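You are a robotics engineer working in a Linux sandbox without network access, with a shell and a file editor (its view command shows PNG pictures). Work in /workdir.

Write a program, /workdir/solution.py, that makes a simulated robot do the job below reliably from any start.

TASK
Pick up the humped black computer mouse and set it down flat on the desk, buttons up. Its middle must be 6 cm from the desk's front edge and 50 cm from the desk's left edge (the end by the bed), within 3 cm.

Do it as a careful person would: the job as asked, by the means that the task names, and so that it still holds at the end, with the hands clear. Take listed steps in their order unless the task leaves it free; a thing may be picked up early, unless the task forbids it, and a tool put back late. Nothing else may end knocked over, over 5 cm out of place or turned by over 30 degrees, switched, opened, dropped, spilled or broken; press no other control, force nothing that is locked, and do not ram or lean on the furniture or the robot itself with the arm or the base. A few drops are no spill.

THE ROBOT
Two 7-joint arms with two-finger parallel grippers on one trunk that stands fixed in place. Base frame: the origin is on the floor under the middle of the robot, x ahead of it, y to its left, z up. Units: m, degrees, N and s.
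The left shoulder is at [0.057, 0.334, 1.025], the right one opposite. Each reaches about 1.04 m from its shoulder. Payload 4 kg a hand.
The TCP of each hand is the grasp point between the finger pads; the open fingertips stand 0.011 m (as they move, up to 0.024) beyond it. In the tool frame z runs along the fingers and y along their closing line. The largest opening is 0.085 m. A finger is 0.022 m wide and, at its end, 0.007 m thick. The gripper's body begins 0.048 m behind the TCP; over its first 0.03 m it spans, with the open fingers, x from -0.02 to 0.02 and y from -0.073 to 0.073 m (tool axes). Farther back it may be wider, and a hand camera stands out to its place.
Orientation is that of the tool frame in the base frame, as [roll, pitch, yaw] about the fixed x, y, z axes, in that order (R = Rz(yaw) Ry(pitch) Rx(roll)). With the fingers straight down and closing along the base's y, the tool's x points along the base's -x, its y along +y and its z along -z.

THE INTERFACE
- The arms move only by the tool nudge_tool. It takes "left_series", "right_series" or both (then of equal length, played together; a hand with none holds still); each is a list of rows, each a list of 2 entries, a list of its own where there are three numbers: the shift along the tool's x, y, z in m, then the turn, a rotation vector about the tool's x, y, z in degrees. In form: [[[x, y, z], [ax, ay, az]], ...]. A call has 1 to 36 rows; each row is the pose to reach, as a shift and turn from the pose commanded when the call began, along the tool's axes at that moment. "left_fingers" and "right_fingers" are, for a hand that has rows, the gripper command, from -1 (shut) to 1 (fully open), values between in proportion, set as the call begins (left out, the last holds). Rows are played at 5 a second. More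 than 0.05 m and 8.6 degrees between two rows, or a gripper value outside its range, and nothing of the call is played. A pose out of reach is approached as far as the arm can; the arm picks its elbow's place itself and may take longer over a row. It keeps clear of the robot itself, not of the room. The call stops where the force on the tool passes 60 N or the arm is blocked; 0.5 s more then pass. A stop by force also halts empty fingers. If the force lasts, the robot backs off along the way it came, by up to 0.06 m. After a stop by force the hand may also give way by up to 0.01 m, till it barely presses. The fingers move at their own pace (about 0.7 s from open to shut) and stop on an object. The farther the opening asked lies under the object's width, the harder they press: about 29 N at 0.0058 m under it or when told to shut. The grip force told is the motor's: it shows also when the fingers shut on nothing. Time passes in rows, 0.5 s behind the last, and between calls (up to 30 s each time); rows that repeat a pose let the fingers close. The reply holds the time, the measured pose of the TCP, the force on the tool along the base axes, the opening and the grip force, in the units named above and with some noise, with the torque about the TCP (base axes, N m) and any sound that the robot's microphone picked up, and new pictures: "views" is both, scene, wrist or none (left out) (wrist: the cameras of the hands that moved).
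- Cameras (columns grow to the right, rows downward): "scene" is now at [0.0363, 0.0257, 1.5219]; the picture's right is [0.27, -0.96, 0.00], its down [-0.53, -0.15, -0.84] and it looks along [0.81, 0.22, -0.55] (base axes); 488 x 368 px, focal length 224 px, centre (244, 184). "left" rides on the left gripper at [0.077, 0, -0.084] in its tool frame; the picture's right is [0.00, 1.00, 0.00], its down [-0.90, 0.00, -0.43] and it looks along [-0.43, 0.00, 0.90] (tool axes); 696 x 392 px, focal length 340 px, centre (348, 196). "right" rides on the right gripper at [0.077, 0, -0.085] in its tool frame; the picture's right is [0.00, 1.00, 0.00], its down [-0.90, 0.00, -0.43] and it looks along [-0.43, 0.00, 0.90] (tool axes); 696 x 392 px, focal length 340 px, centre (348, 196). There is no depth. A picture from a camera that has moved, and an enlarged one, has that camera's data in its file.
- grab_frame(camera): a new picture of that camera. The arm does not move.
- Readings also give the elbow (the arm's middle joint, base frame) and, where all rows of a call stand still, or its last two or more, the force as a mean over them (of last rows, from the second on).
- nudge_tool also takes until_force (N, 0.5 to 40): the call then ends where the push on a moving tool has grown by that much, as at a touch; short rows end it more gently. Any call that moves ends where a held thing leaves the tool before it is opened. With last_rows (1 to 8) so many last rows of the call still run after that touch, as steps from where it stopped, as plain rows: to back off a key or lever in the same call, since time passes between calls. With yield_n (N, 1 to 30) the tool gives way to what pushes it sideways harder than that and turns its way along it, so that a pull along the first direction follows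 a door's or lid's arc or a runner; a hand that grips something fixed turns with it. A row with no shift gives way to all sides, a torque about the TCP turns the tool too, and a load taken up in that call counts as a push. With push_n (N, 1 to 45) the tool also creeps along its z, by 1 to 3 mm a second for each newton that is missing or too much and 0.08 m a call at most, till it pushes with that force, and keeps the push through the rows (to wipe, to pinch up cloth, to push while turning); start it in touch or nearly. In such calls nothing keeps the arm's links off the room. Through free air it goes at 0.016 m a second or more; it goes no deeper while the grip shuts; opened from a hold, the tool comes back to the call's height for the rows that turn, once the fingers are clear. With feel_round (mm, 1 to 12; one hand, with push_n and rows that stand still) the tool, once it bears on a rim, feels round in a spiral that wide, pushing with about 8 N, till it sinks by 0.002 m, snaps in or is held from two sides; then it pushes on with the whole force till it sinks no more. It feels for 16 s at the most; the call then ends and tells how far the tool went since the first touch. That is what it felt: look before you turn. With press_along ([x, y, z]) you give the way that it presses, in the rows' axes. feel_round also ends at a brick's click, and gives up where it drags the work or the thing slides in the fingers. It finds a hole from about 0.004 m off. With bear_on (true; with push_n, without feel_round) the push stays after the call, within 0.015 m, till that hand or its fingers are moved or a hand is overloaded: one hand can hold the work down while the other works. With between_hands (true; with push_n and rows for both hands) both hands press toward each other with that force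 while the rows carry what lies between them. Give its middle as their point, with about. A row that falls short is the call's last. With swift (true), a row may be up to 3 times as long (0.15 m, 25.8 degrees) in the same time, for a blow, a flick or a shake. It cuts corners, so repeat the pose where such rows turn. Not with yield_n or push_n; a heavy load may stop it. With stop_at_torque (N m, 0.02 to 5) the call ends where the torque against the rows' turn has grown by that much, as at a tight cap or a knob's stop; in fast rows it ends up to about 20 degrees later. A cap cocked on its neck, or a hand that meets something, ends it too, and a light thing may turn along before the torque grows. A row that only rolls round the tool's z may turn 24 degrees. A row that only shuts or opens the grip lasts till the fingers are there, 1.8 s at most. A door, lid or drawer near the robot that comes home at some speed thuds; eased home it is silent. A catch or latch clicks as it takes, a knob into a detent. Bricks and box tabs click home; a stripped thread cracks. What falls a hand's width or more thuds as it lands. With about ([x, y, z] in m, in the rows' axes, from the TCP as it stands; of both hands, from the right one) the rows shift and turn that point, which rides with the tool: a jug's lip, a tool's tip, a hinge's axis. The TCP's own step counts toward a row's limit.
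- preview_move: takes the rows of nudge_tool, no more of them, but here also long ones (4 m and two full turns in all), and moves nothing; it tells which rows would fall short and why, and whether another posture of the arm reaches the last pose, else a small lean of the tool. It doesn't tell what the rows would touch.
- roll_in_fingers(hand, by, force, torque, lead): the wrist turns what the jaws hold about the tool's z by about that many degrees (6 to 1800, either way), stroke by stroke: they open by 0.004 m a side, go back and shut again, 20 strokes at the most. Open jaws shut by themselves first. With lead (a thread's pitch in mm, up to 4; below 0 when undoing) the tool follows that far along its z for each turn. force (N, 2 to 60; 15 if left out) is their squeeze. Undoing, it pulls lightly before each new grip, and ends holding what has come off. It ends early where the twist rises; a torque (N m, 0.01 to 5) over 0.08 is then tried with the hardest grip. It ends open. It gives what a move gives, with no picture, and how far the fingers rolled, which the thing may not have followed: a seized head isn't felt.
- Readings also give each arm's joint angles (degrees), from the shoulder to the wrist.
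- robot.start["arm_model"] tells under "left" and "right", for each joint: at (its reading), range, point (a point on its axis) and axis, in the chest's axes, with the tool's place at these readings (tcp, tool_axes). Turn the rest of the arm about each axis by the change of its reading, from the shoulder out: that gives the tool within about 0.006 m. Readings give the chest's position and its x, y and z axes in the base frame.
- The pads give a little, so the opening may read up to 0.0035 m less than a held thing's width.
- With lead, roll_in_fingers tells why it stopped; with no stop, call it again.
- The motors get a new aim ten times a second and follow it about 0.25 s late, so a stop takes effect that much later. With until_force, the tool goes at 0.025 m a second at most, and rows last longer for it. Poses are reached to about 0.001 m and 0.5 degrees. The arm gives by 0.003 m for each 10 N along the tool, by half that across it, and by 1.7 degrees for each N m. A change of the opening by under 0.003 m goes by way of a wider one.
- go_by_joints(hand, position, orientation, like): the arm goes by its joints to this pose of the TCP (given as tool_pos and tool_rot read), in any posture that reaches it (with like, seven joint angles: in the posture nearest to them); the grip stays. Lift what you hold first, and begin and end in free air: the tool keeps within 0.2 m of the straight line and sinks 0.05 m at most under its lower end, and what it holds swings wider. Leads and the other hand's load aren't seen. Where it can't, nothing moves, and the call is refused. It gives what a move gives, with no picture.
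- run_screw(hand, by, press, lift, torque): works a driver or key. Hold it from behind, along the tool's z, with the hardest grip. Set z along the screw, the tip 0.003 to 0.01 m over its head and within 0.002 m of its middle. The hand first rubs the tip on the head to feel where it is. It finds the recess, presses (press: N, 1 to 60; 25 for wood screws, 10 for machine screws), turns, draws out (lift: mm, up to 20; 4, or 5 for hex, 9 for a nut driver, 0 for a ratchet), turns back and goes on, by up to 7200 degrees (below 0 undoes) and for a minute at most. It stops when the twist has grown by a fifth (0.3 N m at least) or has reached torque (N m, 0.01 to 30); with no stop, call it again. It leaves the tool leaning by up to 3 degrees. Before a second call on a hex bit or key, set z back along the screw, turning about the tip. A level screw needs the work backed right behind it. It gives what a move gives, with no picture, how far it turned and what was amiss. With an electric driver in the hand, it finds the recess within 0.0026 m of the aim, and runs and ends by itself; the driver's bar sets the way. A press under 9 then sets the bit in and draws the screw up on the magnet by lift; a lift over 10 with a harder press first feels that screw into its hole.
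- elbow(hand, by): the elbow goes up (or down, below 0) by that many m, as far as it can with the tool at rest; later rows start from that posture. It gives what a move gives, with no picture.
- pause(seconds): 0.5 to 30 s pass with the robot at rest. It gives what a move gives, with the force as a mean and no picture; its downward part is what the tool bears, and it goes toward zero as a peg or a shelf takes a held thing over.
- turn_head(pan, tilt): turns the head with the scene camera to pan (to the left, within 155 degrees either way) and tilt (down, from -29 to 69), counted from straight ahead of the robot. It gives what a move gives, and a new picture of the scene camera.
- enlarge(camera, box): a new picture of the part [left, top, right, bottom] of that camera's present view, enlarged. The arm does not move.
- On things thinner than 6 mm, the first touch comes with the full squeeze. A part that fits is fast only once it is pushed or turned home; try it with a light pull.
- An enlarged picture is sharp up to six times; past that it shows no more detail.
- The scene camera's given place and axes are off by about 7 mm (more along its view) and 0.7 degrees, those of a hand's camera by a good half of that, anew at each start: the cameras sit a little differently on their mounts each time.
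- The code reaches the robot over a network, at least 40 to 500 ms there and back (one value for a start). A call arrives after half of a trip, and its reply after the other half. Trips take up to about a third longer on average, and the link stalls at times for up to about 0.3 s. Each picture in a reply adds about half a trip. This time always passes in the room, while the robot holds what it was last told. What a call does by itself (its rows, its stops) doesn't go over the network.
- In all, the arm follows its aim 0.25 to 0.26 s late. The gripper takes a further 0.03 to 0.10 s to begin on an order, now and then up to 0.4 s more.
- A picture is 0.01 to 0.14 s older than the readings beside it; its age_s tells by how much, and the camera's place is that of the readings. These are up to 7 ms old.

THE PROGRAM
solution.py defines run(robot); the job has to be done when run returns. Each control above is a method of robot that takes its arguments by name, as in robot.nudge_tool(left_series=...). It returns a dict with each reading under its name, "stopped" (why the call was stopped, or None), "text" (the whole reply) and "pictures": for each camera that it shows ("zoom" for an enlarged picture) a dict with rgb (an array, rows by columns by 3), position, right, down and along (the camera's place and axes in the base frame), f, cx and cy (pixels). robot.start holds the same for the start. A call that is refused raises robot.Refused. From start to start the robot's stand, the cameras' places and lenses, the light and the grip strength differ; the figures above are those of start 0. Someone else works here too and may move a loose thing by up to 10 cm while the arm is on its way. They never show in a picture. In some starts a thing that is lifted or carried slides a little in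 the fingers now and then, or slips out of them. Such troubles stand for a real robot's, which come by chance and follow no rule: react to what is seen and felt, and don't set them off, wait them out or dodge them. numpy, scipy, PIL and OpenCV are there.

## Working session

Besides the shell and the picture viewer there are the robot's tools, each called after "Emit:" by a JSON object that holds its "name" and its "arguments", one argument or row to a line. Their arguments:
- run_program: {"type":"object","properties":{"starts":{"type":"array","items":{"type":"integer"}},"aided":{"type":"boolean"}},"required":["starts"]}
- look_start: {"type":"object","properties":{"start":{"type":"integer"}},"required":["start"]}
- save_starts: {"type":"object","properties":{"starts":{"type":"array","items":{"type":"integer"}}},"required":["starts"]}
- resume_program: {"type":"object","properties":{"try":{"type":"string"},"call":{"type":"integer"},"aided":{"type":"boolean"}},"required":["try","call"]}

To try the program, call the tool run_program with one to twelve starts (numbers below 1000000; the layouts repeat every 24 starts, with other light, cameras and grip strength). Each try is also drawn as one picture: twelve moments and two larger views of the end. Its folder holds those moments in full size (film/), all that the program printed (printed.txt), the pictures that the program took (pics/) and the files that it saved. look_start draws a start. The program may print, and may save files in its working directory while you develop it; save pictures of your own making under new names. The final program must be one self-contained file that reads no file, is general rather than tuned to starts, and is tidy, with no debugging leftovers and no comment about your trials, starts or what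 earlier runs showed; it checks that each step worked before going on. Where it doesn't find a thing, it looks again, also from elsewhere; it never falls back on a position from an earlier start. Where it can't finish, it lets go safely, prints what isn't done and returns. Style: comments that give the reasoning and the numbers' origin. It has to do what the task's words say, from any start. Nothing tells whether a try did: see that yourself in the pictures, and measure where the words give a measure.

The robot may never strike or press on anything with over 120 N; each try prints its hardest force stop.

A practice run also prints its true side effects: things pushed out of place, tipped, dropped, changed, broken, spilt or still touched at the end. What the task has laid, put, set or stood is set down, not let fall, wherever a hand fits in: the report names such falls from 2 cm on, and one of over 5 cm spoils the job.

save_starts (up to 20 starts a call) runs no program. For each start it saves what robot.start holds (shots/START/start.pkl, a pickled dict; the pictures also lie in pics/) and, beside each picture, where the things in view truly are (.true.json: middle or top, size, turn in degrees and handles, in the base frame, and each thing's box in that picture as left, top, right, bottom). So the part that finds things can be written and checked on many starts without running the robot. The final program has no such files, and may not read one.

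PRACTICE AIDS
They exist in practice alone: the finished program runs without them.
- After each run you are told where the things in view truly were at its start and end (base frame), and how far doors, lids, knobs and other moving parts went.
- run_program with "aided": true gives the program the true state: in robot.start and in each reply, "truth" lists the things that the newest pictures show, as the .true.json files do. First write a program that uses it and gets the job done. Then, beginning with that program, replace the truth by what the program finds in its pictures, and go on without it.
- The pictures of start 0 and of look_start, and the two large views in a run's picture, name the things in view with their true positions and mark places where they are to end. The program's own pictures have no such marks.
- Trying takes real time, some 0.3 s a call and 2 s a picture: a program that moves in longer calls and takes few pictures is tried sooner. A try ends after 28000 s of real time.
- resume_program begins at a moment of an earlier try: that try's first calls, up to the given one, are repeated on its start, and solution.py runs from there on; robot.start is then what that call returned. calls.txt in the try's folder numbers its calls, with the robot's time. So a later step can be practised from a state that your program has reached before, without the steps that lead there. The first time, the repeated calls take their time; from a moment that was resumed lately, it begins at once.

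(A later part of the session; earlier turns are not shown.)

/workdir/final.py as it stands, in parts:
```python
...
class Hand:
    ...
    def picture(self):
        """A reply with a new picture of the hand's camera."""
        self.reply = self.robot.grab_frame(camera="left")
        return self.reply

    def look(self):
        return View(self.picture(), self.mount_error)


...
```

```bash
cd /workdir && ls && cat final.py
```

```text
aided_v1.py
cal3.py
devwrap.py
final.py
fitshape.py
fitshape2.py
fitshape3.py
fitshape4.py
geo.py
lib.py
pics
prof.py
runs
sheet.py
shots
solution.py
start0
tab.py
testvis.py
vis.py
"""Pick up the black mouse and set it down at its place on the desk.

The left hand does the job, since the desk's left end is on its side. Its camera measures the
desk's front and left edges and finds the mouse. The fingers take the mouse by its flanks, where
there is no button, carry it low over the desk and lower it until it bears. A last picture checks
the result. Lengths are in m and angles in radians, unless a name or a comment says otherwise.
"""
from collections import namedtuple
from itertools import combinations

import cv2
import numpy as np
from scipy import ndimage
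from scipy.optimize import least_squares
from scipy.spatial.transform import Rotation

UP = np.array([0.0, 0.0, 1.0])

# The task's measures. It allows 0.03; most of that is kept for the errors of measuring.
FROM_FRONT, FROM_LEFT = 0.06, 0.50
CLOSE_ENOUGH = 0.012

# The mouse is 0.114 x 0.066 x 0.036. Its dark outline is that of an ellipsoid with these half
# axes and its middle this high over the desk; the glossy rim mirrors the desk, so it looks smaller.
MOUSE_WIDTH = 0.066
MOUSE_HALF_AXES = np.array([0.0555, 0.0318, 0.0216])
MOUSE_WAIST = 0.0082
GOOD_MATCH = 0.7                        # share of the outline; other black things stay under 0.6
EDGE_ROUNDING = 0.005                   # the desk's pale top ends this far inside its edges

# The robot, from its description and arm model.
OPENING = 0.085
FINGER_HALF_WIDTH = 0.011
FINGERTIP = 0.011                       # beyond the TCP, when open
FINGER_STRIP = (0.044, 0.0496), (-0.026, 0.010)   # an open finger's side, less the pad: tool y, z
SHOULDER = np.array([0.057, 0.334, 1.025])
WRIST_TO_TCP = 0.31
WRIST_REACH = 0.715                     # upper arm and forearm make 0.735; the elbow stays bent

# Straight down the hand doesn't reach the desk, so it leans forward, camera on top. Up to 55
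# degrees the palm clears the mouse's buttons. A leaning pad's lowest corner is some 0.006 ahead of
# the TCP, so the TCP stays that much short of the mouse's widest place. The later grips keep the
# camera and the fingers further from the monitor and from whatever else was in the way.
Grip = namedtuple("Grip", "lean short twist")
GRIPS = [Grip(np.radians(lean), short, np.radians(twist)) for lean, short, twist
         in ((50, 0.005, 0), (55, 0.011, 0), (55, 0.011, 12), (55, 0.011, -12))]
MOST_SKEW = np.radians(20)              # at this skew the mouse is 0.073 wide between the pads

# TCP places to look at the desk from, in the free air just ahead of the robot. They differ
# sideways, which gives the desk's height. Two do as a rule; the others see more of the room.
SURVEY_LEAN = np.radians(45)
SURVEY_PLACES = [(0.60, 0.35, 1.02), (0.60, 0.12, 1.02), (0.54, 0.26, 1.14),
                 (0.54, 0.48, 1.14), (0.50, 0.02, 1.14)]
RIGHT_HAND_ASIDE = (0.42, -0.42, 1.05)  # out of the way of the left forearm

# A lift this high clears the small things on the desk. Should the mouse slip out, it falls less
# than 0.05, and the fingertips pass over its hump.
LIFT = 0.04
# The full squeeze comes 0.0058 under a thing's width. Asking for no less than this keeps the
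# fingers from closing over the hump and flicking the mouse away if it slips.
GRIP_OPENING = MOUSE_WIDTH - 0.012
ATTEMPTS = 8

Mouse = namedtuple("Mouse", "middle yaw match")
Sighting = namedtuple("Sighting", "eye yaw front_slope left_slope")


class CannotFinish(Exception):
    """The job can't be completed; the text says what isn't done."""


# ---------------------------------------------------------------- geometry

def heading(yaw):
    """The level unit vector at this yaw."""
    return np.array([np.cos(yaw), np.sin(yaw), 0.0])


def fold(yaw):
    """The same axis, as a yaw within a quarter turn of straight ahead."""
    return (yaw + np.pi / 2) % np.pi - np.pi / 2


def leaning(lean, yaw):
    """Tool orientation: fingers leaning toward yaw, closing line level, camera on top."""
    z = np.sin(lean) * heading(yaw) - np.cos(lean) * UP
    x = np.cos(lean) * heading(yaw) + np.sin(lean) * UP
    return Rotation.from_matrix(np.c_[x, np.cross(z, x), z])


def reachable_yaw(tcp, lean, wanted):
    """The yaw nearest to the wanted one with which the arm reaches tcp, or None."""
    for turn in sorted(np.radians(np.arange(-60, 61, 2)), key=abs):
        wrist = tcp - WRIST_TO_TCP * leaning(lean, wanted + turn).apply(UP)
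        if np.linalg.norm(wrist - SHOULDER) <= WRIST_REACH:
            return wanted + turn
    return None


class Desk(namedtuple("Desk", "corner yaw")):
    """The front left corner of the desk's top, and the direction from its front to its back."""

    def point(self, from_front, from_left):
        return (self.corner + from_front * heading(self.yaw)
                + from_left * heading(self.yaw - np.pi / 2))

    def measures(self, point):
        """A point's distances from the front edge and from the left edge."""
        offset = point - self.corner
        return offset @ heading(self.yaw), offset @ heading(self.yaw - np.pi / 2)


# ---------------------------------------------------------------- pictures

class View:
    """A picture of the hand camera, with the camera's place and the tool's pose."""

    def __init__(self, reply, mount_error=(0, 0, 0)):
        picture = reply["pictures"]["left"]
        self.tcp, self.tool = tool_pose(reply, "left")
        self.eye = picture["position"] + self.tool.apply(mount_error)
        self.axes = np.array([picture["right"], picture["down"], picture["along"]], float)
        self.f, self.centre = picture["f"], np.array([picture["cx"], picture["cy"]])
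        # Green tells the pale desk best from both the black mouse and the red-brown room.
        self.green = cv2.GaussianBlur(picture["rgb"][..., 1].astype(np.float32), (0, 0), 0.8)

    def pixels(self, points):
        local = (points - self.eye) @ self.axes.T
        return self.centre + self.f * local[..., :2] / np.maximum(local[..., 2:], 1e-3)

    def at_pixels(self, pixels):
        """The brightness at these pixels; NaN outside the picture."""
        return ndimage.map_coordinates(self.green, [pixels[..., 1] - 0.5, pixels[..., 0] - 0.5],
                                       order=1, cval=np.nan)

    def at_points(self, points):
        return self.at_pixels(self.pixels(points))

    def level_grid(self, height, ahead, aside, cell=0.002):
        """Points of a level plane around the camera: rows run ahead, columns to the left."""
        x, y = np.meshgrid(self.eye[0] + np.arange(*ahead, cell),
                           self.eye[1] + np.arange(-aside, aside, cell), indexing="ij")
        return np.stack([x, y, np.full_like(x, height)], axis=-1)


def tool_pose(reply, hand):
    return (np.array(reply[hand + "_tool_pos"], float),
            Rotation.from_euler("xyz", reply[hand + "_tool_rot"], degrees=True))


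def camera_mount_error(views):
    """How far the camera really sits from its stated place, in the tool's axes.

    The mount can be off by 0.01, and the fingers pass the mouse with no more than that to spare.
    Each open finger shows the camera a pale strip whose place is known, so this looks for the
    shift at which both strips are framed by the sharpest fall in brightness.
    """
    (y0, y1), (z0, z1) = FINGER_STRIP
    ys, zs = np.linspace(y0 + 0.001, y1 - 0.001, 5), np.linspace(z0 + 0.002, z1 - 0.002, 8)

    def brightness(view, shifts, margin):
        frame = ([(y, z) for y in (y0 - margin, y1 + margin) for z in zs]
                 + [(y, z) for z in (z0 - margin, z1 + margin) for y in ys])
        points = np.array([(FINGER_HALF_WIDTH, side * y, z) for side in (-1, 1) for y, z in frame])
        return np.sqrt(view.at_points(view.tcp + (points - shifts[:, None]) @ view.tool.as_matrix().T))

    best = np.zeros(3)
    for span, step, margin in ((0.018, 0.0015, 0.0015), (0.002, 0.00025, 0.0005)):
        steps = np.arange(-span, span + step / 2, step)
        shifts = best + np.stack(np.meshgrid(steps, steps, steps), axis=-1).reshape(-1, 3)
        falls = sum(np.nan_to_num(brightness(view, shifts, -margin) - brightness(view, shifts, margin))
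                    for view in views)
        best = shifts[falls.sum(axis=1).argmax()]
    return best


# ---------------------------------------------------------------- finding the desk

def onto_edge(view, points, outward):
    """Move points that are near the desk's edge to where its pale top begins to fall off."""
    steps = np.arange(-0.02, 0.02, 0.0005)
    profiles = view.at_points(points[:, None] + steps[:, None] * outward)
    whole = np.isfinite(profiles).all(axis=1)
    points, profiles = points[whole], profiles[whole]
    # The board's side is about half as bright as its top, so the level lies above the half.
    levels = 0.65 * profiles[:, :16].mean(axis=1) + 0.35 * profiles.min(axis=1)
    return points + steps[np.argmax(profiles < levels[:, None], axis=1), None] * outward


def straight_part(points):
    """The points on the line across the robot's front that holds most of them, and its yaw."""
    def on_line(yaw):
        runs = points @ heading(yaw)
        return np.abs(runs - np.median(runs)) <= 0.003

    line = points[max(map(on_line, np.radians(np.arange(-30, 30, 0.25))), key=np.sum)]
    return line, -np.arctan(np.polyfit(line[:, 1], line[:, 0], 1)[0])


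def sight_desk(view):
    """Where the desk's front and left edges lie as seen from the camera, or None.

    The picture is laid flat on a plane at a guessed height. A wrong guess only scales that top
    view, so its directions are true, and so are the slopes (level run per drop from the camera).
    """
    drop = 0.37
    grid = view.level_grid(view.eye[2] - drop, ahead=(0.0, 0.45), aside=0.5)
    top = view.at_points(grid)
    fingertips = view.pixels(view.tcp + view.tool.apply([FINGER_HALF_WIDTH, 0, FINGERTIP]))
    valid = np.isfinite(top) & (view.pixels(grid)[..., 1] < fingertips[1] - 12)

    # The desk is what is pale and large; the opening takes off cords and specks.
    level, _ = cv2.threshold(top[valid].astype(np.uint8), 0, 255, cv2.THRESH_OTSU)
    labels, count = ndimage.label(ndimage.binary_opening(valid & (top > level), np.ones((4, 4))))
    if count == 0:
        return None
    sizes = np.bincount(labels.ravel())[1:]
    pale = np.isin(labels, 1 + np.flatnonzero(sizes > 0.1 * sizes.max()))
    in_full_view = ndimage.binary_erosion(valid, iterations=3)

    # Front edge: the line that most of the nearest pale points lie on, 0.2 of it at least.
    nearest = grid[pale & in_full_view & (np.cumsum(pale, axis=0) == 1)]
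    nearest = onto_edge(view, nearest, -heading(0))
    if len(nearest) < 100:
        return None
    line, yaw = straight_part(nearest)
    if len(line) < 100:
        return None
    back, left = heading(yaw), heading(yaw + np.pi / 2)
    front = np.median(line @ back)

    # Left edge: the leftmost pale points, past the round corner and before the things behind.
    strip = np.abs(grid @ back - front - 0.045) < 0.03
    ends = grid[pale & in_full_view & strip & (np.cumsum(pale[:, ::-1], axis=1)[:, ::-1] == 1)]
    ends = onto_edge(view, ends, left) @ left
    if len(ends) < 20 or np.percentile(np.abs(ends - np.median(ends)), 75) > 0.003:
        return None
    return Sighting(view.eye, yaw, (front - view.eye @ back) / drop,
                    (np.median(ends) - view.eye @ left) / drop)


def locate_desk(first, second):
    """The desk from two sightings, or None if they are too alike or don't fit together."""
    eyes, yaws, front_slopes, left_slopes = map(np.array, zip(first, second))
    if np.ptp(yaws) > np.radians(3) or np.ptp(left_slopes) < 0.25:
        return None
    back, left = heading(yaws.mean()), heading(yaws.mean() + np.pi / 2)
    # The two sight lines to the left edge cross at the height of the desk's top.
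    end, height = np.linalg.solve(np.c_[np.ones(2), left_slopes],
                                  eyes @ left + left_slopes * eyes[:, 2])
    drops = eyes[:, 2] - height
    fronts = eyes @ back + front_slopes * drops
    if np.ptp(fronts) > 0.015 or not (0.2 < drops.min() and drops.max() < 0.7):
        return None
    return Desk((fronts.mean() - EDGE_ROUNDING) * back + (end + EDGE_ROUNDING) * left + height * UP,
                yaws.mean())


# ---------------------------------------------------------------- finding the mouse

def mouse_outline(view, middle, yaw):
    """Pixels along the outline that the mouse would show, and their outward normals."""
    axes = np.c_[heading(yaw), heading(yaw + np.pi / 2), UP] * MOUSE_HALF_AXES
    # In these axes the mouse is a unit ball, and the outline is a circle on it.
    eye = np.linalg.solve(axes, view.eye - middle)
    distance = np.linalg.norm(eye)
    toward = eye / distance
    u = np.cross(toward, [0, 1, 0])
    u /= np.linalg.norm(u)
    angles = np.linspace(0, 2 * np.pi, 90, endpoint=False)[:, None]
    circle = toward / distance + np.sqrt(1 - distance ** -2) * (
        np.cos(angles) * u + np.sin(angles) * np.cross(toward, u))
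    pixels = view.pixels(middle + circle @ axes.T)
    tangents = np.roll(pixels, -1, axis=0) - np.roll(pixels, 1, axis=0)
    normals = tangents[:, ::-1] * [1, -1] / np.linalg.norm(tangents, axis=1, keepdims=True)
    return pixels, normals * np.sign(np.sum(normals * (pixels - pixels.mean(axis=0))))


def fit_mouse(view, middle, yaw):
    """Draw the outline onto the dark-to-pale edges near a guess; its size tells the height.

    Returns None unless most of the outline that is in the picture lies on such edges.
    """
    depth = (middle - view.eye) @ view.axes[2]
    if depth < 0.07:                    # no room for it in front of the lens
        return None
    scale = view.f / depth              # pixels per m
    guess = state = np.r_[middle, yaw]
    leeway = np.array([0.03, 0.03, 0.025, 1.0])

    def misses(state):
        pixels = mouse_outline(view, state[:3], state[3])[0]
        return np.sum((pixels - edges) * normals, axis=1)[clear] / scale

    def residuals(state):
        # From afar the size tells little, so the guessed height has some weight too.
        return np.r_[misses(state), 0.15 * (state[2] - guess[2])]

    for reach in (0.010, 0.006, 0.004, 0.003):
        pixels, normals = mouse_outline(view, state[:3], state[3])
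        steps = np.arange(-reach, reach, 0.0003) * scale
        inner, outer = (np.sqrt(view.at_pixels(
            pixels[:, None] + normals[:, None] * (steps + gap * scale)[:, None]))
            for gap in (-0.0012, 0.0012))
        rise = np.nan_to_num(outer - inner)
        edges = pixels + normals * steps[rise.argmax(axis=1), None]
        clear = rise.max(axis=1) > 1.0  # above the picture's grain and the desk's veins
        if clear.sum() < 20:
            return None
        state = least_squares(residuals, state, loss="soft_l1", f_scale=0.001, x_scale=leeway,
                              bounds=(guess - leeway, guess + leeway)).x
    in_picture = np.isfinite(view.at_pixels(pixels)).sum()
    match = np.sum(np.abs(misses(state)) < 0.0015) / max(in_picture, 55)
    return Mouse(state[:3], fold(state[3]), match) if match >= GOOD_MATCH else None


def find_mouse(view, desk):
    """Search all of the desk that the picture shows. None if nothing has the mouse's outline."""
    cell = 0.002
    grid = view.level_grid(desk.corner[2] + MOUSE_WAIST, ahead=(-0.1, 0.45), aside=0.4, cell=cell)
    top = np.sqrt(view.at_points(grid)).astype(np.float32)
    slopes = np.nan_to_num(np.gradient(cv2.GaussianBlur(top, (0, 0), 1.2)))
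    slopes /= np.hypot(*slopes) + 0.3   # the direction counts, so that shade matters little

    # Vote for ellipses on whose rim the brightness rises outward.
    offsets = np.mgrid[-36:37, -36:37] * cell
    yaws = np.radians(np.arange(-90, 90, 15))
    votes = []
    for yaw in yaws:
        along = np.tensordot(heading(yaw)[:2], offsets, 1)
        across = np.tensordot(heading(yaw + np.pi / 2)[:2], offsets, 1)
        outside = np.hypot(along / MOUSE_HALF_AXES[0], across / MOUSE_HALF_AXES[1]) > 1.04
        outward = np.gradient(cv2.GaussianBlur(outside.astype(float), (0, 0), 1.0))
        votes.append(sum(cv2.filter2D(s, -1, o) for s, o in zip(slopes, outward)))
    best, best_yaw = np.max(votes, axis=0), yaws[np.argmax(votes, axis=0)]
    peaks = (best == ndimage.maximum_filter(best, 15)) & (np.minimum(*desk.measures(grid)) > 0)

    # Tyres and the monitor's foot are black too and get votes, but their outlines don't fit.
    ranked = np.argsort(-best[peaks])[:4]
    fits = [fit_mouse(view, middle, yaw)
            for middle, yaw in zip(grid[peaks][ranked], best_yaw[peaks][ranked])]
    return max(filter(None, fits), key=lambda fit: fit.match, default=None)


# ---------------------------------------------------------------- moving the hand

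def rows_between(start, end, step):
    """Rows for a straight move between two poses, with at most step and 8 degrees in each."""
    shift = start[1].inv().apply(end[0] - start[0])
    turn = (start[1].inv() * end[1]).as_rotvec(degrees=True)
    count = int(np.ceil(max(np.linalg.norm(shift) / step, np.linalg.norm(turn) / 8, 1)))
    return even_rows(shift, turn, min(count, 34))


def even_rows(shift, turn, count):
    return [[(shift * k / count).tolist(), (turn * k / count).tolist()] for k in range(1, count + 1)]


class Hand:
    """The left hand. Rows count from the commanded pose, so that pose is kept in aim."""

    def __init__(self, robot):
        self.robot = robot
        self.reply = robot.start
        self.aim = tool_pose(self.reply, "left")
        self.mount_error = np.zeros(3)

    @property
    def tcp(self):
        return self.aim[0]

    def make_ready(self):
        """Open the fingers and roll the camera to the far side, while the right hand makes room."""
        tcp, tool = self.aim
        roll = (tool.inv() * leaning(0, 0)).as_euler("xyz", degrees=True)[2]
        last_joint = self.reply["left_joint angles"][6]
        roll = min(roll - 360, roll, roll + 360, key=lambda angle: abs(last_joint + angle))
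        right_tcp, right_tool = tool_pose(self.reply, "right")
        aside = right_tool.inv().apply(RIGHT_HAND_ASIDE - right_tcp)
        count = int(np.ceil(max(abs(roll) / 20, np.linalg.norm(aside) / 0.045, 1)))
        self.reply = self.robot.nudge_tool(left_series=even_rows(np.zeros(3), roll * UP, count),
                                           right_series=even_rows(aside, np.zeros(3), count),
                                           left_fingers=1)
        if not self.arrived_at(tcp, tool * Rotation.from_rotvec(roll * UP, degrees=True)):
            raise CannotFinish("the arms could not be made ready; the mouse has not been moved")

    def arrived_at(self, tcp, tool):
        """Whether the last call ended at this pose. If not, the aim is where the hand stopped."""
        measured = tool_pose(self.reply, "left")
        arrived = (not self.reply["stopped"] and np.linalg.norm(measured[0] - tcp) < 0.008
                   and (measured[1].inv() * tool).magnitude() < np.radians(4))
        self.aim = (tcp, tool) if arrived else measured
        return arrived

    def move(self, tcp, tool=None, step=0.04, **options):
        """Go straight to a pose and say whether the hand got there. Two rows let it settle."""
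        end = (np.array(tcp, float), self.aim[1] if tool is None else tool)
        rows = rows_between(self.aim, end, step)
        self.reply = self.robot.nudge_tool(left_series=rows + 2 * rows[-1:], **options)
        return self.arrived_at(*end)

    def feel_toward(self, tcp, tool=None, force=4):
        """Creep toward a pose at 0.015 a second and say whether something was touched."""
        self.move(tcp, tool, step=0.003, until_force=force)
        return bool(self.reply["stopped"])

    def set_opening(self, opening):
        self.reply = self.robot.nudge_tool(left_series=[[[0, 0, 0], [0, 0, 0]]],
                                           left_fingers=2 * opening / OPENING - 1)
        self.arrived_at(*self.aim)

    def holds_mouse(self):
        """Empty fingers go on to the opening asked and then no longer press."""
        return (GRIP_OPENING + 0.004 < self.reply["left_grip_width"] < 0.078
                and self.reply["left_gripper_force"] > 5)

    def picture(self):
        """A reply with a new picture of the hand's camera."""
        self.reply = self.robot.grab_frame(camera="left")
        return self.reply

    def look(self):
        return View(self.picture(), self.mount_error)


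# ---------------------------------------------------------------- the job

class Job:
    def __init__(self, robot):
        self.hand = Hand(robot)
        self.desk = None
        self.obstructions = 0           # how often the hand met something on its way in
        self.grip_height = None         # of the TCP, with the held mouse standing on the desk

    @property
    def grip(self):
        return GRIPS[self.obstructions % len(GRIPS)]

    @property
    def goal(self):
        return self.desk.point(FROM_FRONT, FROM_LEFT)

    def do(self):
        self.hand.make_ready()
        self.survey()
        mouse = self.search()
        for _ in range(ATTEMPTS):
            placed = self.reach_round(mouse) and self.pick_up() and self.carry()
            self.let_go()
            mouse = self.search()
            if placed and self.in_place(mouse):
                return mouse
        raise CannotFinish("the mouse has not been set down flat at its place; it lies "
                           + self.describe(mouse))

    def survey(self):
        """Look at the desk's corner from new places until two of the pictures agree on it."""
        replies = []
        for place in SURVEY_PLACES:
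            self.hand.move(place, leaning(SURVEY_LEAN, 0))
            replies.append(self.hand.picture())
            if len(replies) < 2:
                continue
            self.hand.mount_error = camera_mount_error([View(reply) for reply in replies])
            sightings = [sight_desk(View(reply, self.hand.mount_error)) for reply in replies]
            for pair in combinations(filter(None, sightings), 2):
                self.desk = locate_desk(*pair)
                if self.desk:
                    return
        raise CannotFinish("the desk's edges were not found; the mouse has not been moved")

    def search(self):
        """Find the mouse from where the hand is, else from places along the desk's front."""
        mouse = find_mouse(self.hand.look(), self.desk)
        for from_left, height in ((0.35, 0.20), (0.55, 0.20), (0.15, 0.20), (0.40, 0.32)):
            if mouse:
                break
            self.hand.move(self.desk.point(-0.12, from_left) + height * UP,
                           leaning(SURVEY_LEAN, self.desk.yaw))
            mouse = find_mouse(self.hand.look(), self.desk)
        if not mouse:
            raise CannotFinish("the mouse is not to be seen on the desk, so it is not at its place")
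        return mouse

    def pose_at(self, middle, yaw, height):
        """The tool's pose at this height over the desk for a mouse whose middle is given."""
        tcp = middle - self.grip.short * heading(yaw)
        return np.r_[tcp[:2], self.desk.corner[2] + height], leaning(self.grip.lean, yaw)

    def grip_yaw(self, middle, wanted):
        """The hand's yaw for a mouse at this place, as near to the wanted one as it reaches."""
        yaw = reachable_yaw(self.pose_at(middle, wanted, 0.02)[0], self.grip.lean, wanted)
        if yaw is None:
            raise CannotFinish("the mouse or its place is out of reach; it is not at its place")
        return yaw

    def lookout(self, tcp, yaw):
        """A place to watch tcp from: 0.12 over the desk and in front of all that stands on it."""
        back = max(0.065, self.desk.measures(tcp)[0] + 0.02)
        return np.r_[(tcp - back * heading(yaw))[:2], self.desk.corner[2] + 0.12]

    def reach_round(self, mouse):
        """Bring the open fingers down on both sides of the mouse, looking anew at each stage."""
        def plan(mouse):
            yaw = self.grip_yaw(mouse.middle, mouse.yaw + self.grip.twist)
            if abs(yaw - mouse.yaw) > MOST_SKEW:
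                raise CannotFinish("the mouse lies turned so that the hand can't take it; it lies "
                                   + self.describe(mouse))
            return yaw

        def seen_near(last, within):
            seen = find_mouse(self.hand.look(), self.desk)
            still = (seen and np.linalg.norm((seen.middle - last.middle)[:2]) < within
                     and abs(fold(seen.yaw - last.yaw)) < np.radians(8))
            if not still:
                print("The mouse is not where it was last seen; looking for it again.")
            return seen if still else None

        self.grip_yaw(self.goal, self.desk.yaw)     # not to lift what can't be put in place
        yaw = plan(mouse)
        tcp, tool = self.pose_at(mouse.middle, yaw, 0.06)
        self.hand.move(self.lookout(tcp, yaw), tool)
        mouse = seen_near(mouse, 0.015)
        if not mouse:
            return False

        # At 0.06 the fingertips are still 0.008 over the hump.
        if not self.hand.move(*self.pose_at(mouse.middle, plan(mouse), 0.06), step=0.005,
                              until_force=6):
            return self.obstructed()
        mouse = seen_near(mouse, 0.005)
        if not mouse:
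            return False

        # The mouse is widest low down, so the fingertips feel their way to the desk itself.
        lean = self.grip.lean
        tips = FINGERTIP * np.cos(lean) + FINGER_HALF_WIDTH * np.sin(lean)      # under the TCP
        touched = self.hand.feel_toward(*self.pose_at(mouse.middle, plan(mouse), tips - 0.008))
        if touched:
            level = self.hand.tcp[2] - tips
            if level > mouse.middle[2] - MOUSE_WAIST + 0.006:
                return self.obstructed()
            self.desk = self.desk._replace(corner=np.r_[self.desk.corner[:2], level])
        # Closing on the mouse lengthens the fingers by 0.007; they then clear the desk by 0.002.
        self.hand.move(np.r_[self.hand.tcp[:2],
                             self.desk.corner[2] + tips + 0.007 * np.cos(lean) + 0.002])
        return bool(seen_near(mouse, 0.008))

    def obstructed(self):
        print("Something is in the hand's way; trying another grip.")
        self.obstructions += 1
        return False

    def pick_up(self):
        self.grip_height = self.hand.tcp[2]
        self.hand.set_opening(GRIP_OPENING)
        if self.hand.holds_mouse():
            self.hand.move(self.hand.tcp + LIFT * UP, step=0.01)
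        return self.still_held()

    def carry(self):
        """Carry the mouse to its place, square to the desk if the arm reaches so, and lower it."""
        yaw = self.grip_yaw(self.goal, self.desk.yaw)
        height = self.grip_height - self.desk.corner[2] + LIFT
        arrived = self.hand.move(*self.pose_at(self.goal, yaw, height), step=0.02)
        if not (self.still_held() and arrived):
            return False
        # The mouse may have slid in the fingers, so aim by where it is seen to be.
        seen = fit_mouse(self.hand.look(), self.goal + (LIFT + MOUSE_WAIST) * UP, yaw)
        correction = (self.goal - seen.middle)[:2] if seen else np.zeros(2)
        self.lower(self.hand.tcp[:2] + correction)
        return self.still_held()

    def still_held(self):
        held = self.hand.holds_mouse()
        if not held:
            print("The mouse is not in the fingers; picking it up again.")
        return held

    def lower(self, spot):
        """Lower the mouse over spot until the desk bears it."""
        below = np.r_[spot, self.grip_height - 0.006]
        self.hand.feel_toward(below, force=3)
        # A mouse that has swung between the pads meets the desk early, with one end. A firmer
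        # push swings it level, so that it doesn't fall when the fingers open.
        if self.hand.holds_mouse() and self.hand.tcp[2] > self.grip_height + 0.003:
            self.hand.feel_toward(below, force=8)

    def let_go(self):
        """Set down what is still held, open the fingers, and draw the hand up and back."""
        if self.hand.holds_mouse() and self.hand.tcp[2] > self.grip_height + 0.003:
            self.lower(self.hand.tcp[:2])
        if self.hand.reply["left_grip_width"] < OPENING - 0.003:
            self.hand.set_opening(OPENING)
        if self.desk and self.hand.tcp[2] < self.desk.corner[2] + 0.1:
            ahead = self.hand.aim[1].apply(UP)
            self.hand.move(self.lookout(self.hand.tcp, np.arctan2(ahead[1], ahead[0])), step=0.02)

    def in_place(self, mouse):
        """Whether the mouse lies flat at its place. Propped up or on its back, its waist is higher."""
        miss = mouse.middle - (self.goal + MOUSE_WAIST * UP)
        return np.linalg.norm(miss[:2]) < CLOSE_ENOUGH and abs(miss[2]) < 0.005

    def describe(self, mouse):
        from_front, from_left = self.desk.measures(mouse.middle)
        return f"{100 * from_front:.1f} cm from the front edge and {100 * from_left:.1f} cm from the left edge"


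def run(robot):
    job = Job(robot)
    try:
        print(f"Done: the mouse lies flat, {job.describe(job.do())}.")
    except (CannotFinish, robot.Refused) as trouble:
        print(f"Not done: {trouble}.")
        job.let_go()
```

```bash
cd /workdir && cat devwrap.py && ls runs runs/007* | head -50
```

```text
# ---- practice wrapper (not part of the final program)
import pickle as _pk
class _Spy:
    def __init__(self, robot):
        self._r=robot; self.start=robot.start; self.Refused=robot.Refused; self.log=[]; self.txt=[]
    def __getattr__(self,name):
        def call(**k):
            r=getattr(self._r,name)(**k)
            m=[t for t in r.get('truth',[]) if t['name']=='mouse']
            self.txt.append('%s %s t%.1f %s %s F%s w%s g%s J%s %s %s'%(name[:5],{a:b for a,b in k.items() if 'series' not in a},r['t'],r['left_tool_pos'],r['left_tool_rot'],r['left_force'],r['left_grip_width'],r['left_gripper_force'],r['left_joint angles'],(r['stopped'] or '')[:70],[(t['centre'],t['yaw'],t['tilt']) for t in m]))
            self.log.append(r)
            return r
        return call
_run=run; _find=find_mouse
def run(robot):
    global find_mouse
    spy=_Spy(robot)
    def find_mouse(v,d):
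        m=_find(v,d); spy.txt.append('   seen %s desk %s'%(m and (m.middle.round(4).tolist(),round(float(np.degrees(m.yaw)),1),round(float(m.match),2)),d.corner.round(4).tolist())); return m
    try:
        if 'prepare' in globals(): prepare(spy)
        _run(spy)
    finally:
        open('trace.txt','w').write('\n'.join(spy.txt)+'\n'); _pk.dump([r for r in spy.log if r.get('pictures')],open('log.pkl','wb'))
runs:
002_start1
004_start0
005_start2
006_start1
006_start10
006_start11
006_start12
006_start13
006_start3
006_start4
006_start5
006_start6
006_start7
006_start8
006_start9
007_start14
007_start4

runs/007_start14:
calls.txt
film
film.png
log.pkl
pics
printed.txt
solution.py
trace.txt

runs/007_start4:
calls.txt
film
film.png
log.pkl
pics
printed.txt
solution.py
trace.txt
```

```bash
cd /workdir && python3 - <<'E'
s=open('final.py').read()
old=s[s.index('    def picture(self):'):s.index('    def look(self):')]
new='''    def picture(self):
        """A new picture of the hand's camera, with the readings of where the hand rests."""
        return {**self.reply, "pictures": self.robot.grab_frame(camera="left")["pictures"]}

'''
s=s.replace(old,new)
open('final.py','w').write(s)
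d=open('devwrap.py').read()
d=d.replace("            self.txt.append('%s %s t%.1f","            if 't' not in r: self.txt.append('%s %s %s'%(name,list(r),[(t['centre'],t['yaw'],t['tilt']) for t in m])); r={**self.log[-1],**r} if False else r\n            else: self.txt.append('%s %s t%.1f")
d=d.replace("self.log.append(r)","self.log.append(r if 't' in r else {**self.log[-1],**r})").replace("; r={**self.log[-1],**r} if False else r","")
open('devwrap.py','w').write(d)
E
cat final.py devwrap.py > solution.py; python3 -c "import solution"
```

```text
(no output)
```

Emit:
{"name": "run_program", "arguments": {
  "starts": [14,4],
  "aided": true
}}

```text
start 14: the program ran to its end; ended at 41 s after 21 calls; force stops 0; side effects: none; picture: runs/008_start14/film.png
truly, at the start (base frame, m): mouse middle [0.825, 0.08, 0.778], turned -90.0 degrees; desk top [0.9, -0.2, 0.76], turned -90.0 degrees; mouse button middle [0.799, 0.068, 0.79], slid to -0.0 (shut 0.0, open 0.002)
truly, at the end (base frame, m): mouse middle [0.833, -0.104, 0.778], turned -91.0 degrees; desk top [0.9, -0.2, 0.76], turned -90.0 degrees; mouse button middle [0.806, -0.116, 0.79], slid to -0.0 (shut 0.0, open 0.002); model truck front left wheel middle [0.909, -0.184, 0.81], turned to -0.0 degrees (shut 0.0, open 360.0); connector pin middle [0.853, -0.217, 0.763], turned 10.0 degrees; connector pin middle [0.883, -0.239, 0.763], turned 107.0 degrees; memory stick middle [0.9, 0.023, 0.765], turned -12.0 degrees; 27 mm gear middle [0.85, -0.279, 0.764], turned 132.0 degrees; connector pin middle [0.976, -0.146, 0.763], turned 125.0 degrees; connector pin middle [0.843, -0.314, 0.763], turned 10.0 degrees; 22 mm gear middle [0.876, -0.302, 0.764], turned 123.0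 degrees; 32 mm gear middle [0.923, -0.271, 0.764], turned 121.0 degrees; connector pin middle [0.862, -0.322, 0.763], turned 10.0 degrees; 20 mm holed beam middle [0.916, -0.304, 0.764], turned 164.0 degrees; 30 mm holed beam middle [0.872, -0.347, 0.764], turned -69.0 degrees; 17 mm gear middle [0.903, -0.332, 0.764], turned 10.0 degrees
truly, parts that move: mouse button slides from 0 (shut) to 2 (open) mm: -0 at the start, -0 to -0 on the way, -0 at the end; model truck front left wheel turns from 0 (shut) to 360 (open) degrees: -0 at the start, -0 to -0 on the way, -0 at the end; model truck front right wheel turns from 0 (shut) to 360 (open) degrees: -0 at the start, -0 to -0 on the way, -0 at the end; computer power button slides from 0 (shut) to 3 (open) mm: -0 at the start, -0 to -0 on the way, -0 at the end
Done: the mouse lies flat, 5.8 cm from the front edge and 50.1 cm from the left edge.

start 4: the program ran to its end; ended at 38 s after 21 calls; force stops 0; side effects: none; picture: runs/008_start4/film.png
truly, at the start (base frame, m): mouse middle [0.775, 0.08, 0.778], turned -90.0 degrees; desk top [0.85, -0.2, 0.76], turned -90.0 degrees; connector pin middle [0.803, -0.217, 0.763], turned 10.0 degrees; 27 mm gear middle [0.8, -0.279, 0.764], turned 132.0 degrees; mouse button middle [0.749, 0.068, 0.79], slid to -0.0 (shut 0.0, open 0.002); connector pin middle [0.793, -0.314, 0.763], turned 10.0 degrees; model truck front left wheel middle [0.859, -0.184, 0.81], turned to -0.0 degrees (shut 0.0, open 360.0); connector pin middle [0.812, -0.322, 0.763], turned 10.0 degrees; connector pin middle [0.833, -0.239, 0.763], turned 107.0 degrees; 22 mm gear middle [0.826, -0.302, 0.764], turned 123.0 degrees
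truly, at the end (base frame, m): mouse middle [0.786, -0.1, 0.778], turned -90.0 degrees; desk top [0.85, -0.2, 0.76], turned -90.0 degrees; mouse button middle [0.76, -0.112, 0.79], slid to -0.0 (shut 0.0, open 0.002); model truck front left wheel middle [0.859, -0.184, 0.81], turned to -0.0 degrees (shut 0.0, open 360.0); connector pin middle [0.803, -0.217, 0.763], turned 10.0 degrees; connector pin middle [0.833, -0.239, 0.763], turned 107.0 degrees; memory stick middle [0.85, 0.023, 0.765], turned -12.0 degrees; 27 mm gear middle [0.8, -0.279, 0.764], turned 132.0 degrees; connector pin middle [0.926, -0.146, 0.763], turned 125.0 degrees; connector pin middle [0.793, -0.314, 0.763], turned 10.0 degrees; 22 mm gear middle [0.826, -0.302, 0.764], turned 123.0 degrees; 32 mm gear middle [0.873, -0.271, 0.764], turned 121.0 degrees; connector pin middle [0.812, -0.322, 0.763], turned 10.0 degrees; 20 mm holed beam middle [0.866, -0.304, 0.764], turned 164.0 degrees; 30 mm holed beam middle [0.822, -0.347, 0.764], turned -69.0 degrees; 17 mm gear middle [0.852, -0.333, 0.764], turned 10.0 degrees
truly, parts that move: mouse button slides from 0 (shut) to 2 (open) mm: -0 at the start, -0 to -0 on the way, -0 at the end; model truck front left wheel turns from 0 (shut) to 360 (open) degrees: -0 at the start, -0 to -0 on the way, -0 at the end; model truck front right wheel turns from 0 (shut) to 360 (open) degrees: -0 at the start, -0 to -0 on the way, -0 at the end; computer power button slides from 0 (shut) to 3 (open) mm: -0 at the start, -0 to -0 on the way, -0 at the end
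Done: the mouse lies flat, 5.6 cm from the front edge and 49.9 cm from the left edge.
```

```bash
cd /workdir && cat runs/008_start14/trace.txt; echo; cat runs/008_start4/trace.txt
```

```text
nudge {'left_fingers': 1} t3.0 [0.518, 0.1636, 1.0245] [179.8, -0.2, 0.0] F[0.0, 0.1, 0.0] w0.0852 g0.0 J[60.3, 42.8, 81.0, 79.5, -42.4, 91.5, 16.0]  [([0.825, 0.08, 0.778], -90.0, 0)]
nudge {} t5.8 [0.5993, 0.3503, 1.02] [179.8, -44.9, 0.0] F[0.3, -0.3, 0.8] w0.0852 g0.1 J[48.8, 17.6, 66.2, 120.2, -77.8, 23.6, 76.6]  [([0.825, 0.08, 0.778], -90.0, 0)]
grab_frame ['stopped', 'text', 'taken', 'truth', 'pictures'] [([0.825, 0.08, 0.778], -90.0, 0)]
nudge {} t8.4 [0.5997, 0.121, 1.0216] [-180.0, -45.0, 0.0] F[-0.6, 0.9, 0.5] w0.0852 g0.1 J[85.8, 39.5, 84.4, 109.8, -61.4, 28.5, 26.5]  [([0.825, 0.08, 0.778], -90.0, 0)]
grab_frame ['stopped', 'text', 'taken', 'truth', 'pictures'] [([0.825, 0.08, 0.778], -90.0, 0)]
grab_frame ['stopped', 'text', 'taken', 'truth', 'pictures'] [([0.825, 0.08, 0.778], -90.0, 0)]
   seen ([0.8262, 0.0782, 0.7704], -0.4, 0.99) desk [0.7802, 0.3966, 0.7608]
nudge {} t12.8 [0.7553, 0.0792, 0.8791] [180.0, -50.0, -0.3] F[0.5, 0.2, -0.5] w0.0852 g0.0 J[57.9, 57.6, 53.2, 91.5, -97.2, 12.9, 51.8]  [([0.825, 0.08, 0.778], -90.0, 0)]
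grab_frame ['stopped', 'text', 'taken', 'truth', 'pictures'] [([0.825, 0.08, 0.778], -90.0, 0)]
   seen ([0.8252, 0.0789, 0.7717], -0.4, 0.93) desk [0.7802, 0.3966, 0.7608]
nudge {'until_force': 6} t18.5 [0.8195, 0.0793, 0.8209] [180.0, -50.0, -0.2] F[0.3, 1.5, 0.3] w0.0852 g0.0 J[49.9, 67.3, 49.9, 78.3, -93.3, 12.9, 44.6]  [([0.825, 0.08, 0.778], -90.0, 0)]
grab_frame ['stopped', 'text', 'taken', 'truth', 'pictures'] [([0.825, 0.08, 0.778], -90.0, 0)]
   seen ([0.8259, 0.0794, 0.7697], -0.3, 0.98) desk [0.7802, 0.3966, 0.7608]
nudge {'until_force': 4} t23.8 [0.8205, 0.0793, 0.7754] [180.0, -50.0, -0.3] F[-0.5, -0.3, 0.2] w0.0852 g0.1 J[50.6, 73.4, 52.0, 77.6, -108.6, 14.2, 54.8] stopped in row 18 (left hand): the force on the tool changed by as muc [([0.825, 0.08, 0.778], -90.0, 0)]
nudge {} t25.1 [0.8217, 0.0797, 0.7815] [-180.0, -50.0, -0.2] F[-0.1, -0.1, 0.7] w0.0852 g0.1 J[50.2, 72.5, 51.4, 77.5, -106.6, 13.8, 53.7]  [([0.825, 0.08, 0.778], -90.0, 0)]
grab_frame ['stopped', 'text', 'taken', 'truth', 'pictures'] [([0.825, 0.08, 0.778], -90.0, 0)]
   seen ([0.8275, 0.0792, 0.7675], -0.5, 0.9) desk [0.7802, 0.3966, 0.7599]
nudge {'left_fingers': 0.2705882352941178} t27.4 [0.8216, 0.0797, 0.7818] [-179.9, -50.1, -0.3] F[0.1, -0.3, 0.3] w0.0657 g38.8 J[50.3, 72.4, 51.4, 77.5, -106.4, 13.7, 53.6]  [([0.825, 0.08, 0.778], -90.0, 0)]
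nudge {} t29.5 [0.8214, 0.08, 0.822] [-180.0, -50.0, -0.3] F[0.0, 0.5, -0.4] w0.0657 g38.3 J[49.7, 67.3, 49.9, 78.1, -92.7, 13.0, 44.0]  [([0.825, 0.08, 0.818], -90.0, 0)]
nudge {} t32.6 [0.8297, -0.1048, 0.821] [-179.9, -50.0, -0.8] F[0.9, 0.7, -0.5] w0.0657 g39.0 J[58.2, 85.5, 78.7, 44.4, -61.1, 37.6, -23.2]  [([0.833, -0.105, 0.817], -91.0, 0)]
grab_frame ['stopped', 'text', 'taken', 'truth', 'pictures'] [([0.833, -0.104, 0.817], -91.0, 0)]
nudge {'until_force': 3} t37.0 [0.8291, -0.1043, 0.7816] [-179.8, -50.1, -0.9] F[-0.4, -0.2, 0.6] w0.0657 g38.7 J[58.0, 88.6, 77.5, 44.2, -60.8, 34.6, -24.9] stopped in row 17 (left hand): the force on the tool changed by as muc [([0.833, -0.104, 0.778], -91.0, 0)]
nudge {'left_fingers': 1.0} t38.2 [0.8291, -0.1042, 0.7815] [-179.8, -50.0, -0.9] F[-0.3, 0.4, -0.3] w0.0853 g0.1 J[58.0, 88.6, 77.5, 44.2, -60.8, 34.6, -24.9]  [([0.833, -0.104, 0.778], -91.0, 0)]
nudge {} t40.7 [0.7538, -0.1029, 0.8805] [-179.8, -50.1, -0.9] F[0.8, 0.0, -0.9] w0.0853 g0.0 J[70.2, 76.1, 75.9, 64.5, -60.6, 34.3, -13.8]  [([0.833, -0.104, 0.778], -91.0, 0)]
grab_frame ['stopped', 'text', 'taken', 'truth', 'pictures'] [([0.833, -0.104, 0.778], -91.0, 0)]
   seen ([0.8319, -0.1051, 0.7729], -1.0, 1.0) desk [0.7802, 0.3966, 0.7599]

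nudge {'left_fingers': 1} t3.1 [0.4361, 0.1439, 1.0691] [-180.0, -0.1, 0.2] F[-0.5, -0.2, 0.9] w0.085 g0.1 J[76.5, 30.9, 83.4, 86.2, -30.7, 89.8, 5.8]  [([0.775, 0.08, 0.778], -90.0, 0)]
nudge {} t6.1 [0.5991, 0.35, 1.0207] [179.9, -45.0, 0.1] F[-0.4, -0.6, 0.3] w0.085 g0.0 J[35.6, 12.8, 47.2, 119.8, -68.9, 15.4, 69.1]  [([0.775, 0.08, 0.778], -90.0, 0)]
grab_frame ['stopped', 'text', 'taken', 'truth', 'pictures'] [([0.775, 0.08, 0.778], -90.0, 0)]
nudge {} t8.4 [0.6004, 0.1198, 1.0211] [179.9, -45.0, 0.1] F[0.5, 0.1, -0.2] w0.085 g0.0 J[83.8, 34.4, 77.0, 109.7, -50.3, 22.3, 17.4]  [([0.775, 0.08, 0.778], -90.0, 0)]
grab_frame ['stopped', 'text', 'taken', 'truth', 'pictures'] [([0.775, 0.08, 0.778], -90.0, 0)]
grab_frame ['stopped', 'text', 'taken', 'truth', 'pictures'] [([0.775, 0.08, 0.778], -90.0, 0)]
   seen ([0.7744, 0.0816, 0.769], 0.3, 1.0) desk [0.7258, 0.3986, 0.7583]
nudge {} t12.5 [0.7038, 0.0816, 0.8784] [-179.8, -49.8, 0.0] F[-0.2, 0.4, 0.2] w0.085 g0.0 J[48.2, 45.5, 26.3, 100.5, -58.9, -10.0, 25.5]  [([0.775, 0.08, 0.778], -90.0, 0)]
grab_frame ['stopped', 'text', 'taken', 'truth', 'pictures'] [([0.775, 0.08, 0.778], -90.0, 0)]
   seen ([0.7741, 0.0803, 0.7702], 0.3, 0.93) desk [0.7258, 0.3986, 0.7583]
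nudge {'until_force': 6} t17.6 [0.769, 0.0803, 0.8184] [-179.9, -49.8, 0.0] F[0.0, -0.3, 0.1] w0.085 g0.1 J[40.8, 56.2, 22.4, 88.5, -55.9, -9.5, 23.2]  [([0.775, 0.08, 0.778], -90.0, 0)]
grab_frame ['stopped', 'text', 'taken', 'truth', 'pictures'] [([0.775, 0.08, 0.778], -90.0, 0)]
   seen ([0.7752, 0.0799, 0.7686], 0.4, 0.97) desk [0.7258, 0.3986, 0.7583]
nudge {'until_force': 4} t22.4 [0.7706, 0.0799, 0.7753] [180.0, -50.0, 0.1] F[-0.2, 0.1, 1.1] w0.085 g0.2 J[37.1, 60.3, 15.9, 87.5, -50.8, -15.7, 19.8] stopped in row 18 (left hand): the force on the tool changed by as muc [([0.775, 0.08, 0.778], -90.0, 0)]
nudge {} t23.6 [0.7699, 0.0795, 0.7815] [180.0, -50.0, 0.1] F[1.1, 0.8, -0.4] w0.085 g0.1 J[37.5, 59.7, 16.6, 87.8, -51.2, -15.1, 20.1]  [([0.775, 0.08, 0.778], -90.0, 0)]
grab_frame ['stopped', 'text', 'taken', 'truth', 'pictures'] [([0.775, 0.08, 0.778], -90.0, 0)]
   seen ([0.7774, 0.0804, 0.7658], -0.0, 0.85) desk [0.7258, 0.3986, 0.7598]
nudge {'left_fingers': 0.2705882352941178} t25.5 [0.7698, 0.0799, 0.7816] [-179.9, -50.0, 0.0] F[-0.6, 0.0, 1.7] w0.0657 g35.1 J[37.6, 59.7, 16.7, 87.9, -51.4, -15.0, 20.2]  [([0.775, 0.08, 0.778], -90.0, 0)]
nudge {} t27.5 [0.77, 0.0793, 0.8219] [180.0, -50.0, 0.1] F[-0.2, 0.0, -0.7] w0.0657 g35.3 J[41.3, 56.1, 23.1, 88.4, -55.5, -9.1, 22.5]  [([0.776, 0.079, 0.818], -90.0, 0)]
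nudge {} t30.4 [0.7845, -0.1014, 0.8208] [179.9, -50.2, 0.5] F[0.2, -1.0, -1.0] w0.0657 g34.8 J[65.4, 82.0, 73.3, 57.5, -58.3, 31.8, -20.5]  [([0.789, -0.101, 0.817], -90.0, 2)]
grab_frame ['stopped', 'text', 'taken', 'truth', 'pictures'] [([0.789, -0.101, 0.817], -90.0, 2)]
nudge {'until_force': 3} t34.4 [0.7811, -0.1012, 0.783] [179.9, -50.2, 0.5] F[-0.1, 0.7, -0.7] w0.0657 g34.3 J[65.5, 84.9, 71.6, 57.8, -58.7, 28.7, -21.8] stopped in row 16 (left hand): the force on the tool changed by as muc [([0.786, -0.101, 0.779], -90.0, 0)]
nudge {'left_fingers': 1.0} t35.4 [0.7812, -0.1012, 0.7833] [179.9, -50.2, 0.6] F[0.1, 0.2, 0.3] w0.0852 g0.1 J[65.5, 84.9, 71.6, 57.8, -58.7, 28.7, -21.8]  [([0.786, -0.1, 0.778], -90.0, 0)]
nudge {} t37.8 [0.7097, -0.1017, 0.8808] [179.9, -50.2, 0.5] F[-0.9, 0.5, 0.3] w0.0852 g0.2 J[76.1, 73.1, 73.2, 73.0, -56.4, 30.3, -15.7]  [([0.786, -0.1, 0.778], -90.0, 0)]
grab_frame ['stopped', 'text', 'taken', 'truth', 'pictures'] [([0.786, -0.1, 0.778], -90.0, 0)]
   seen ([0.7849, -0.0997, 0.7707], 0.5, 1.0) desk [0.7258, 0.3986, 0.7598]
```

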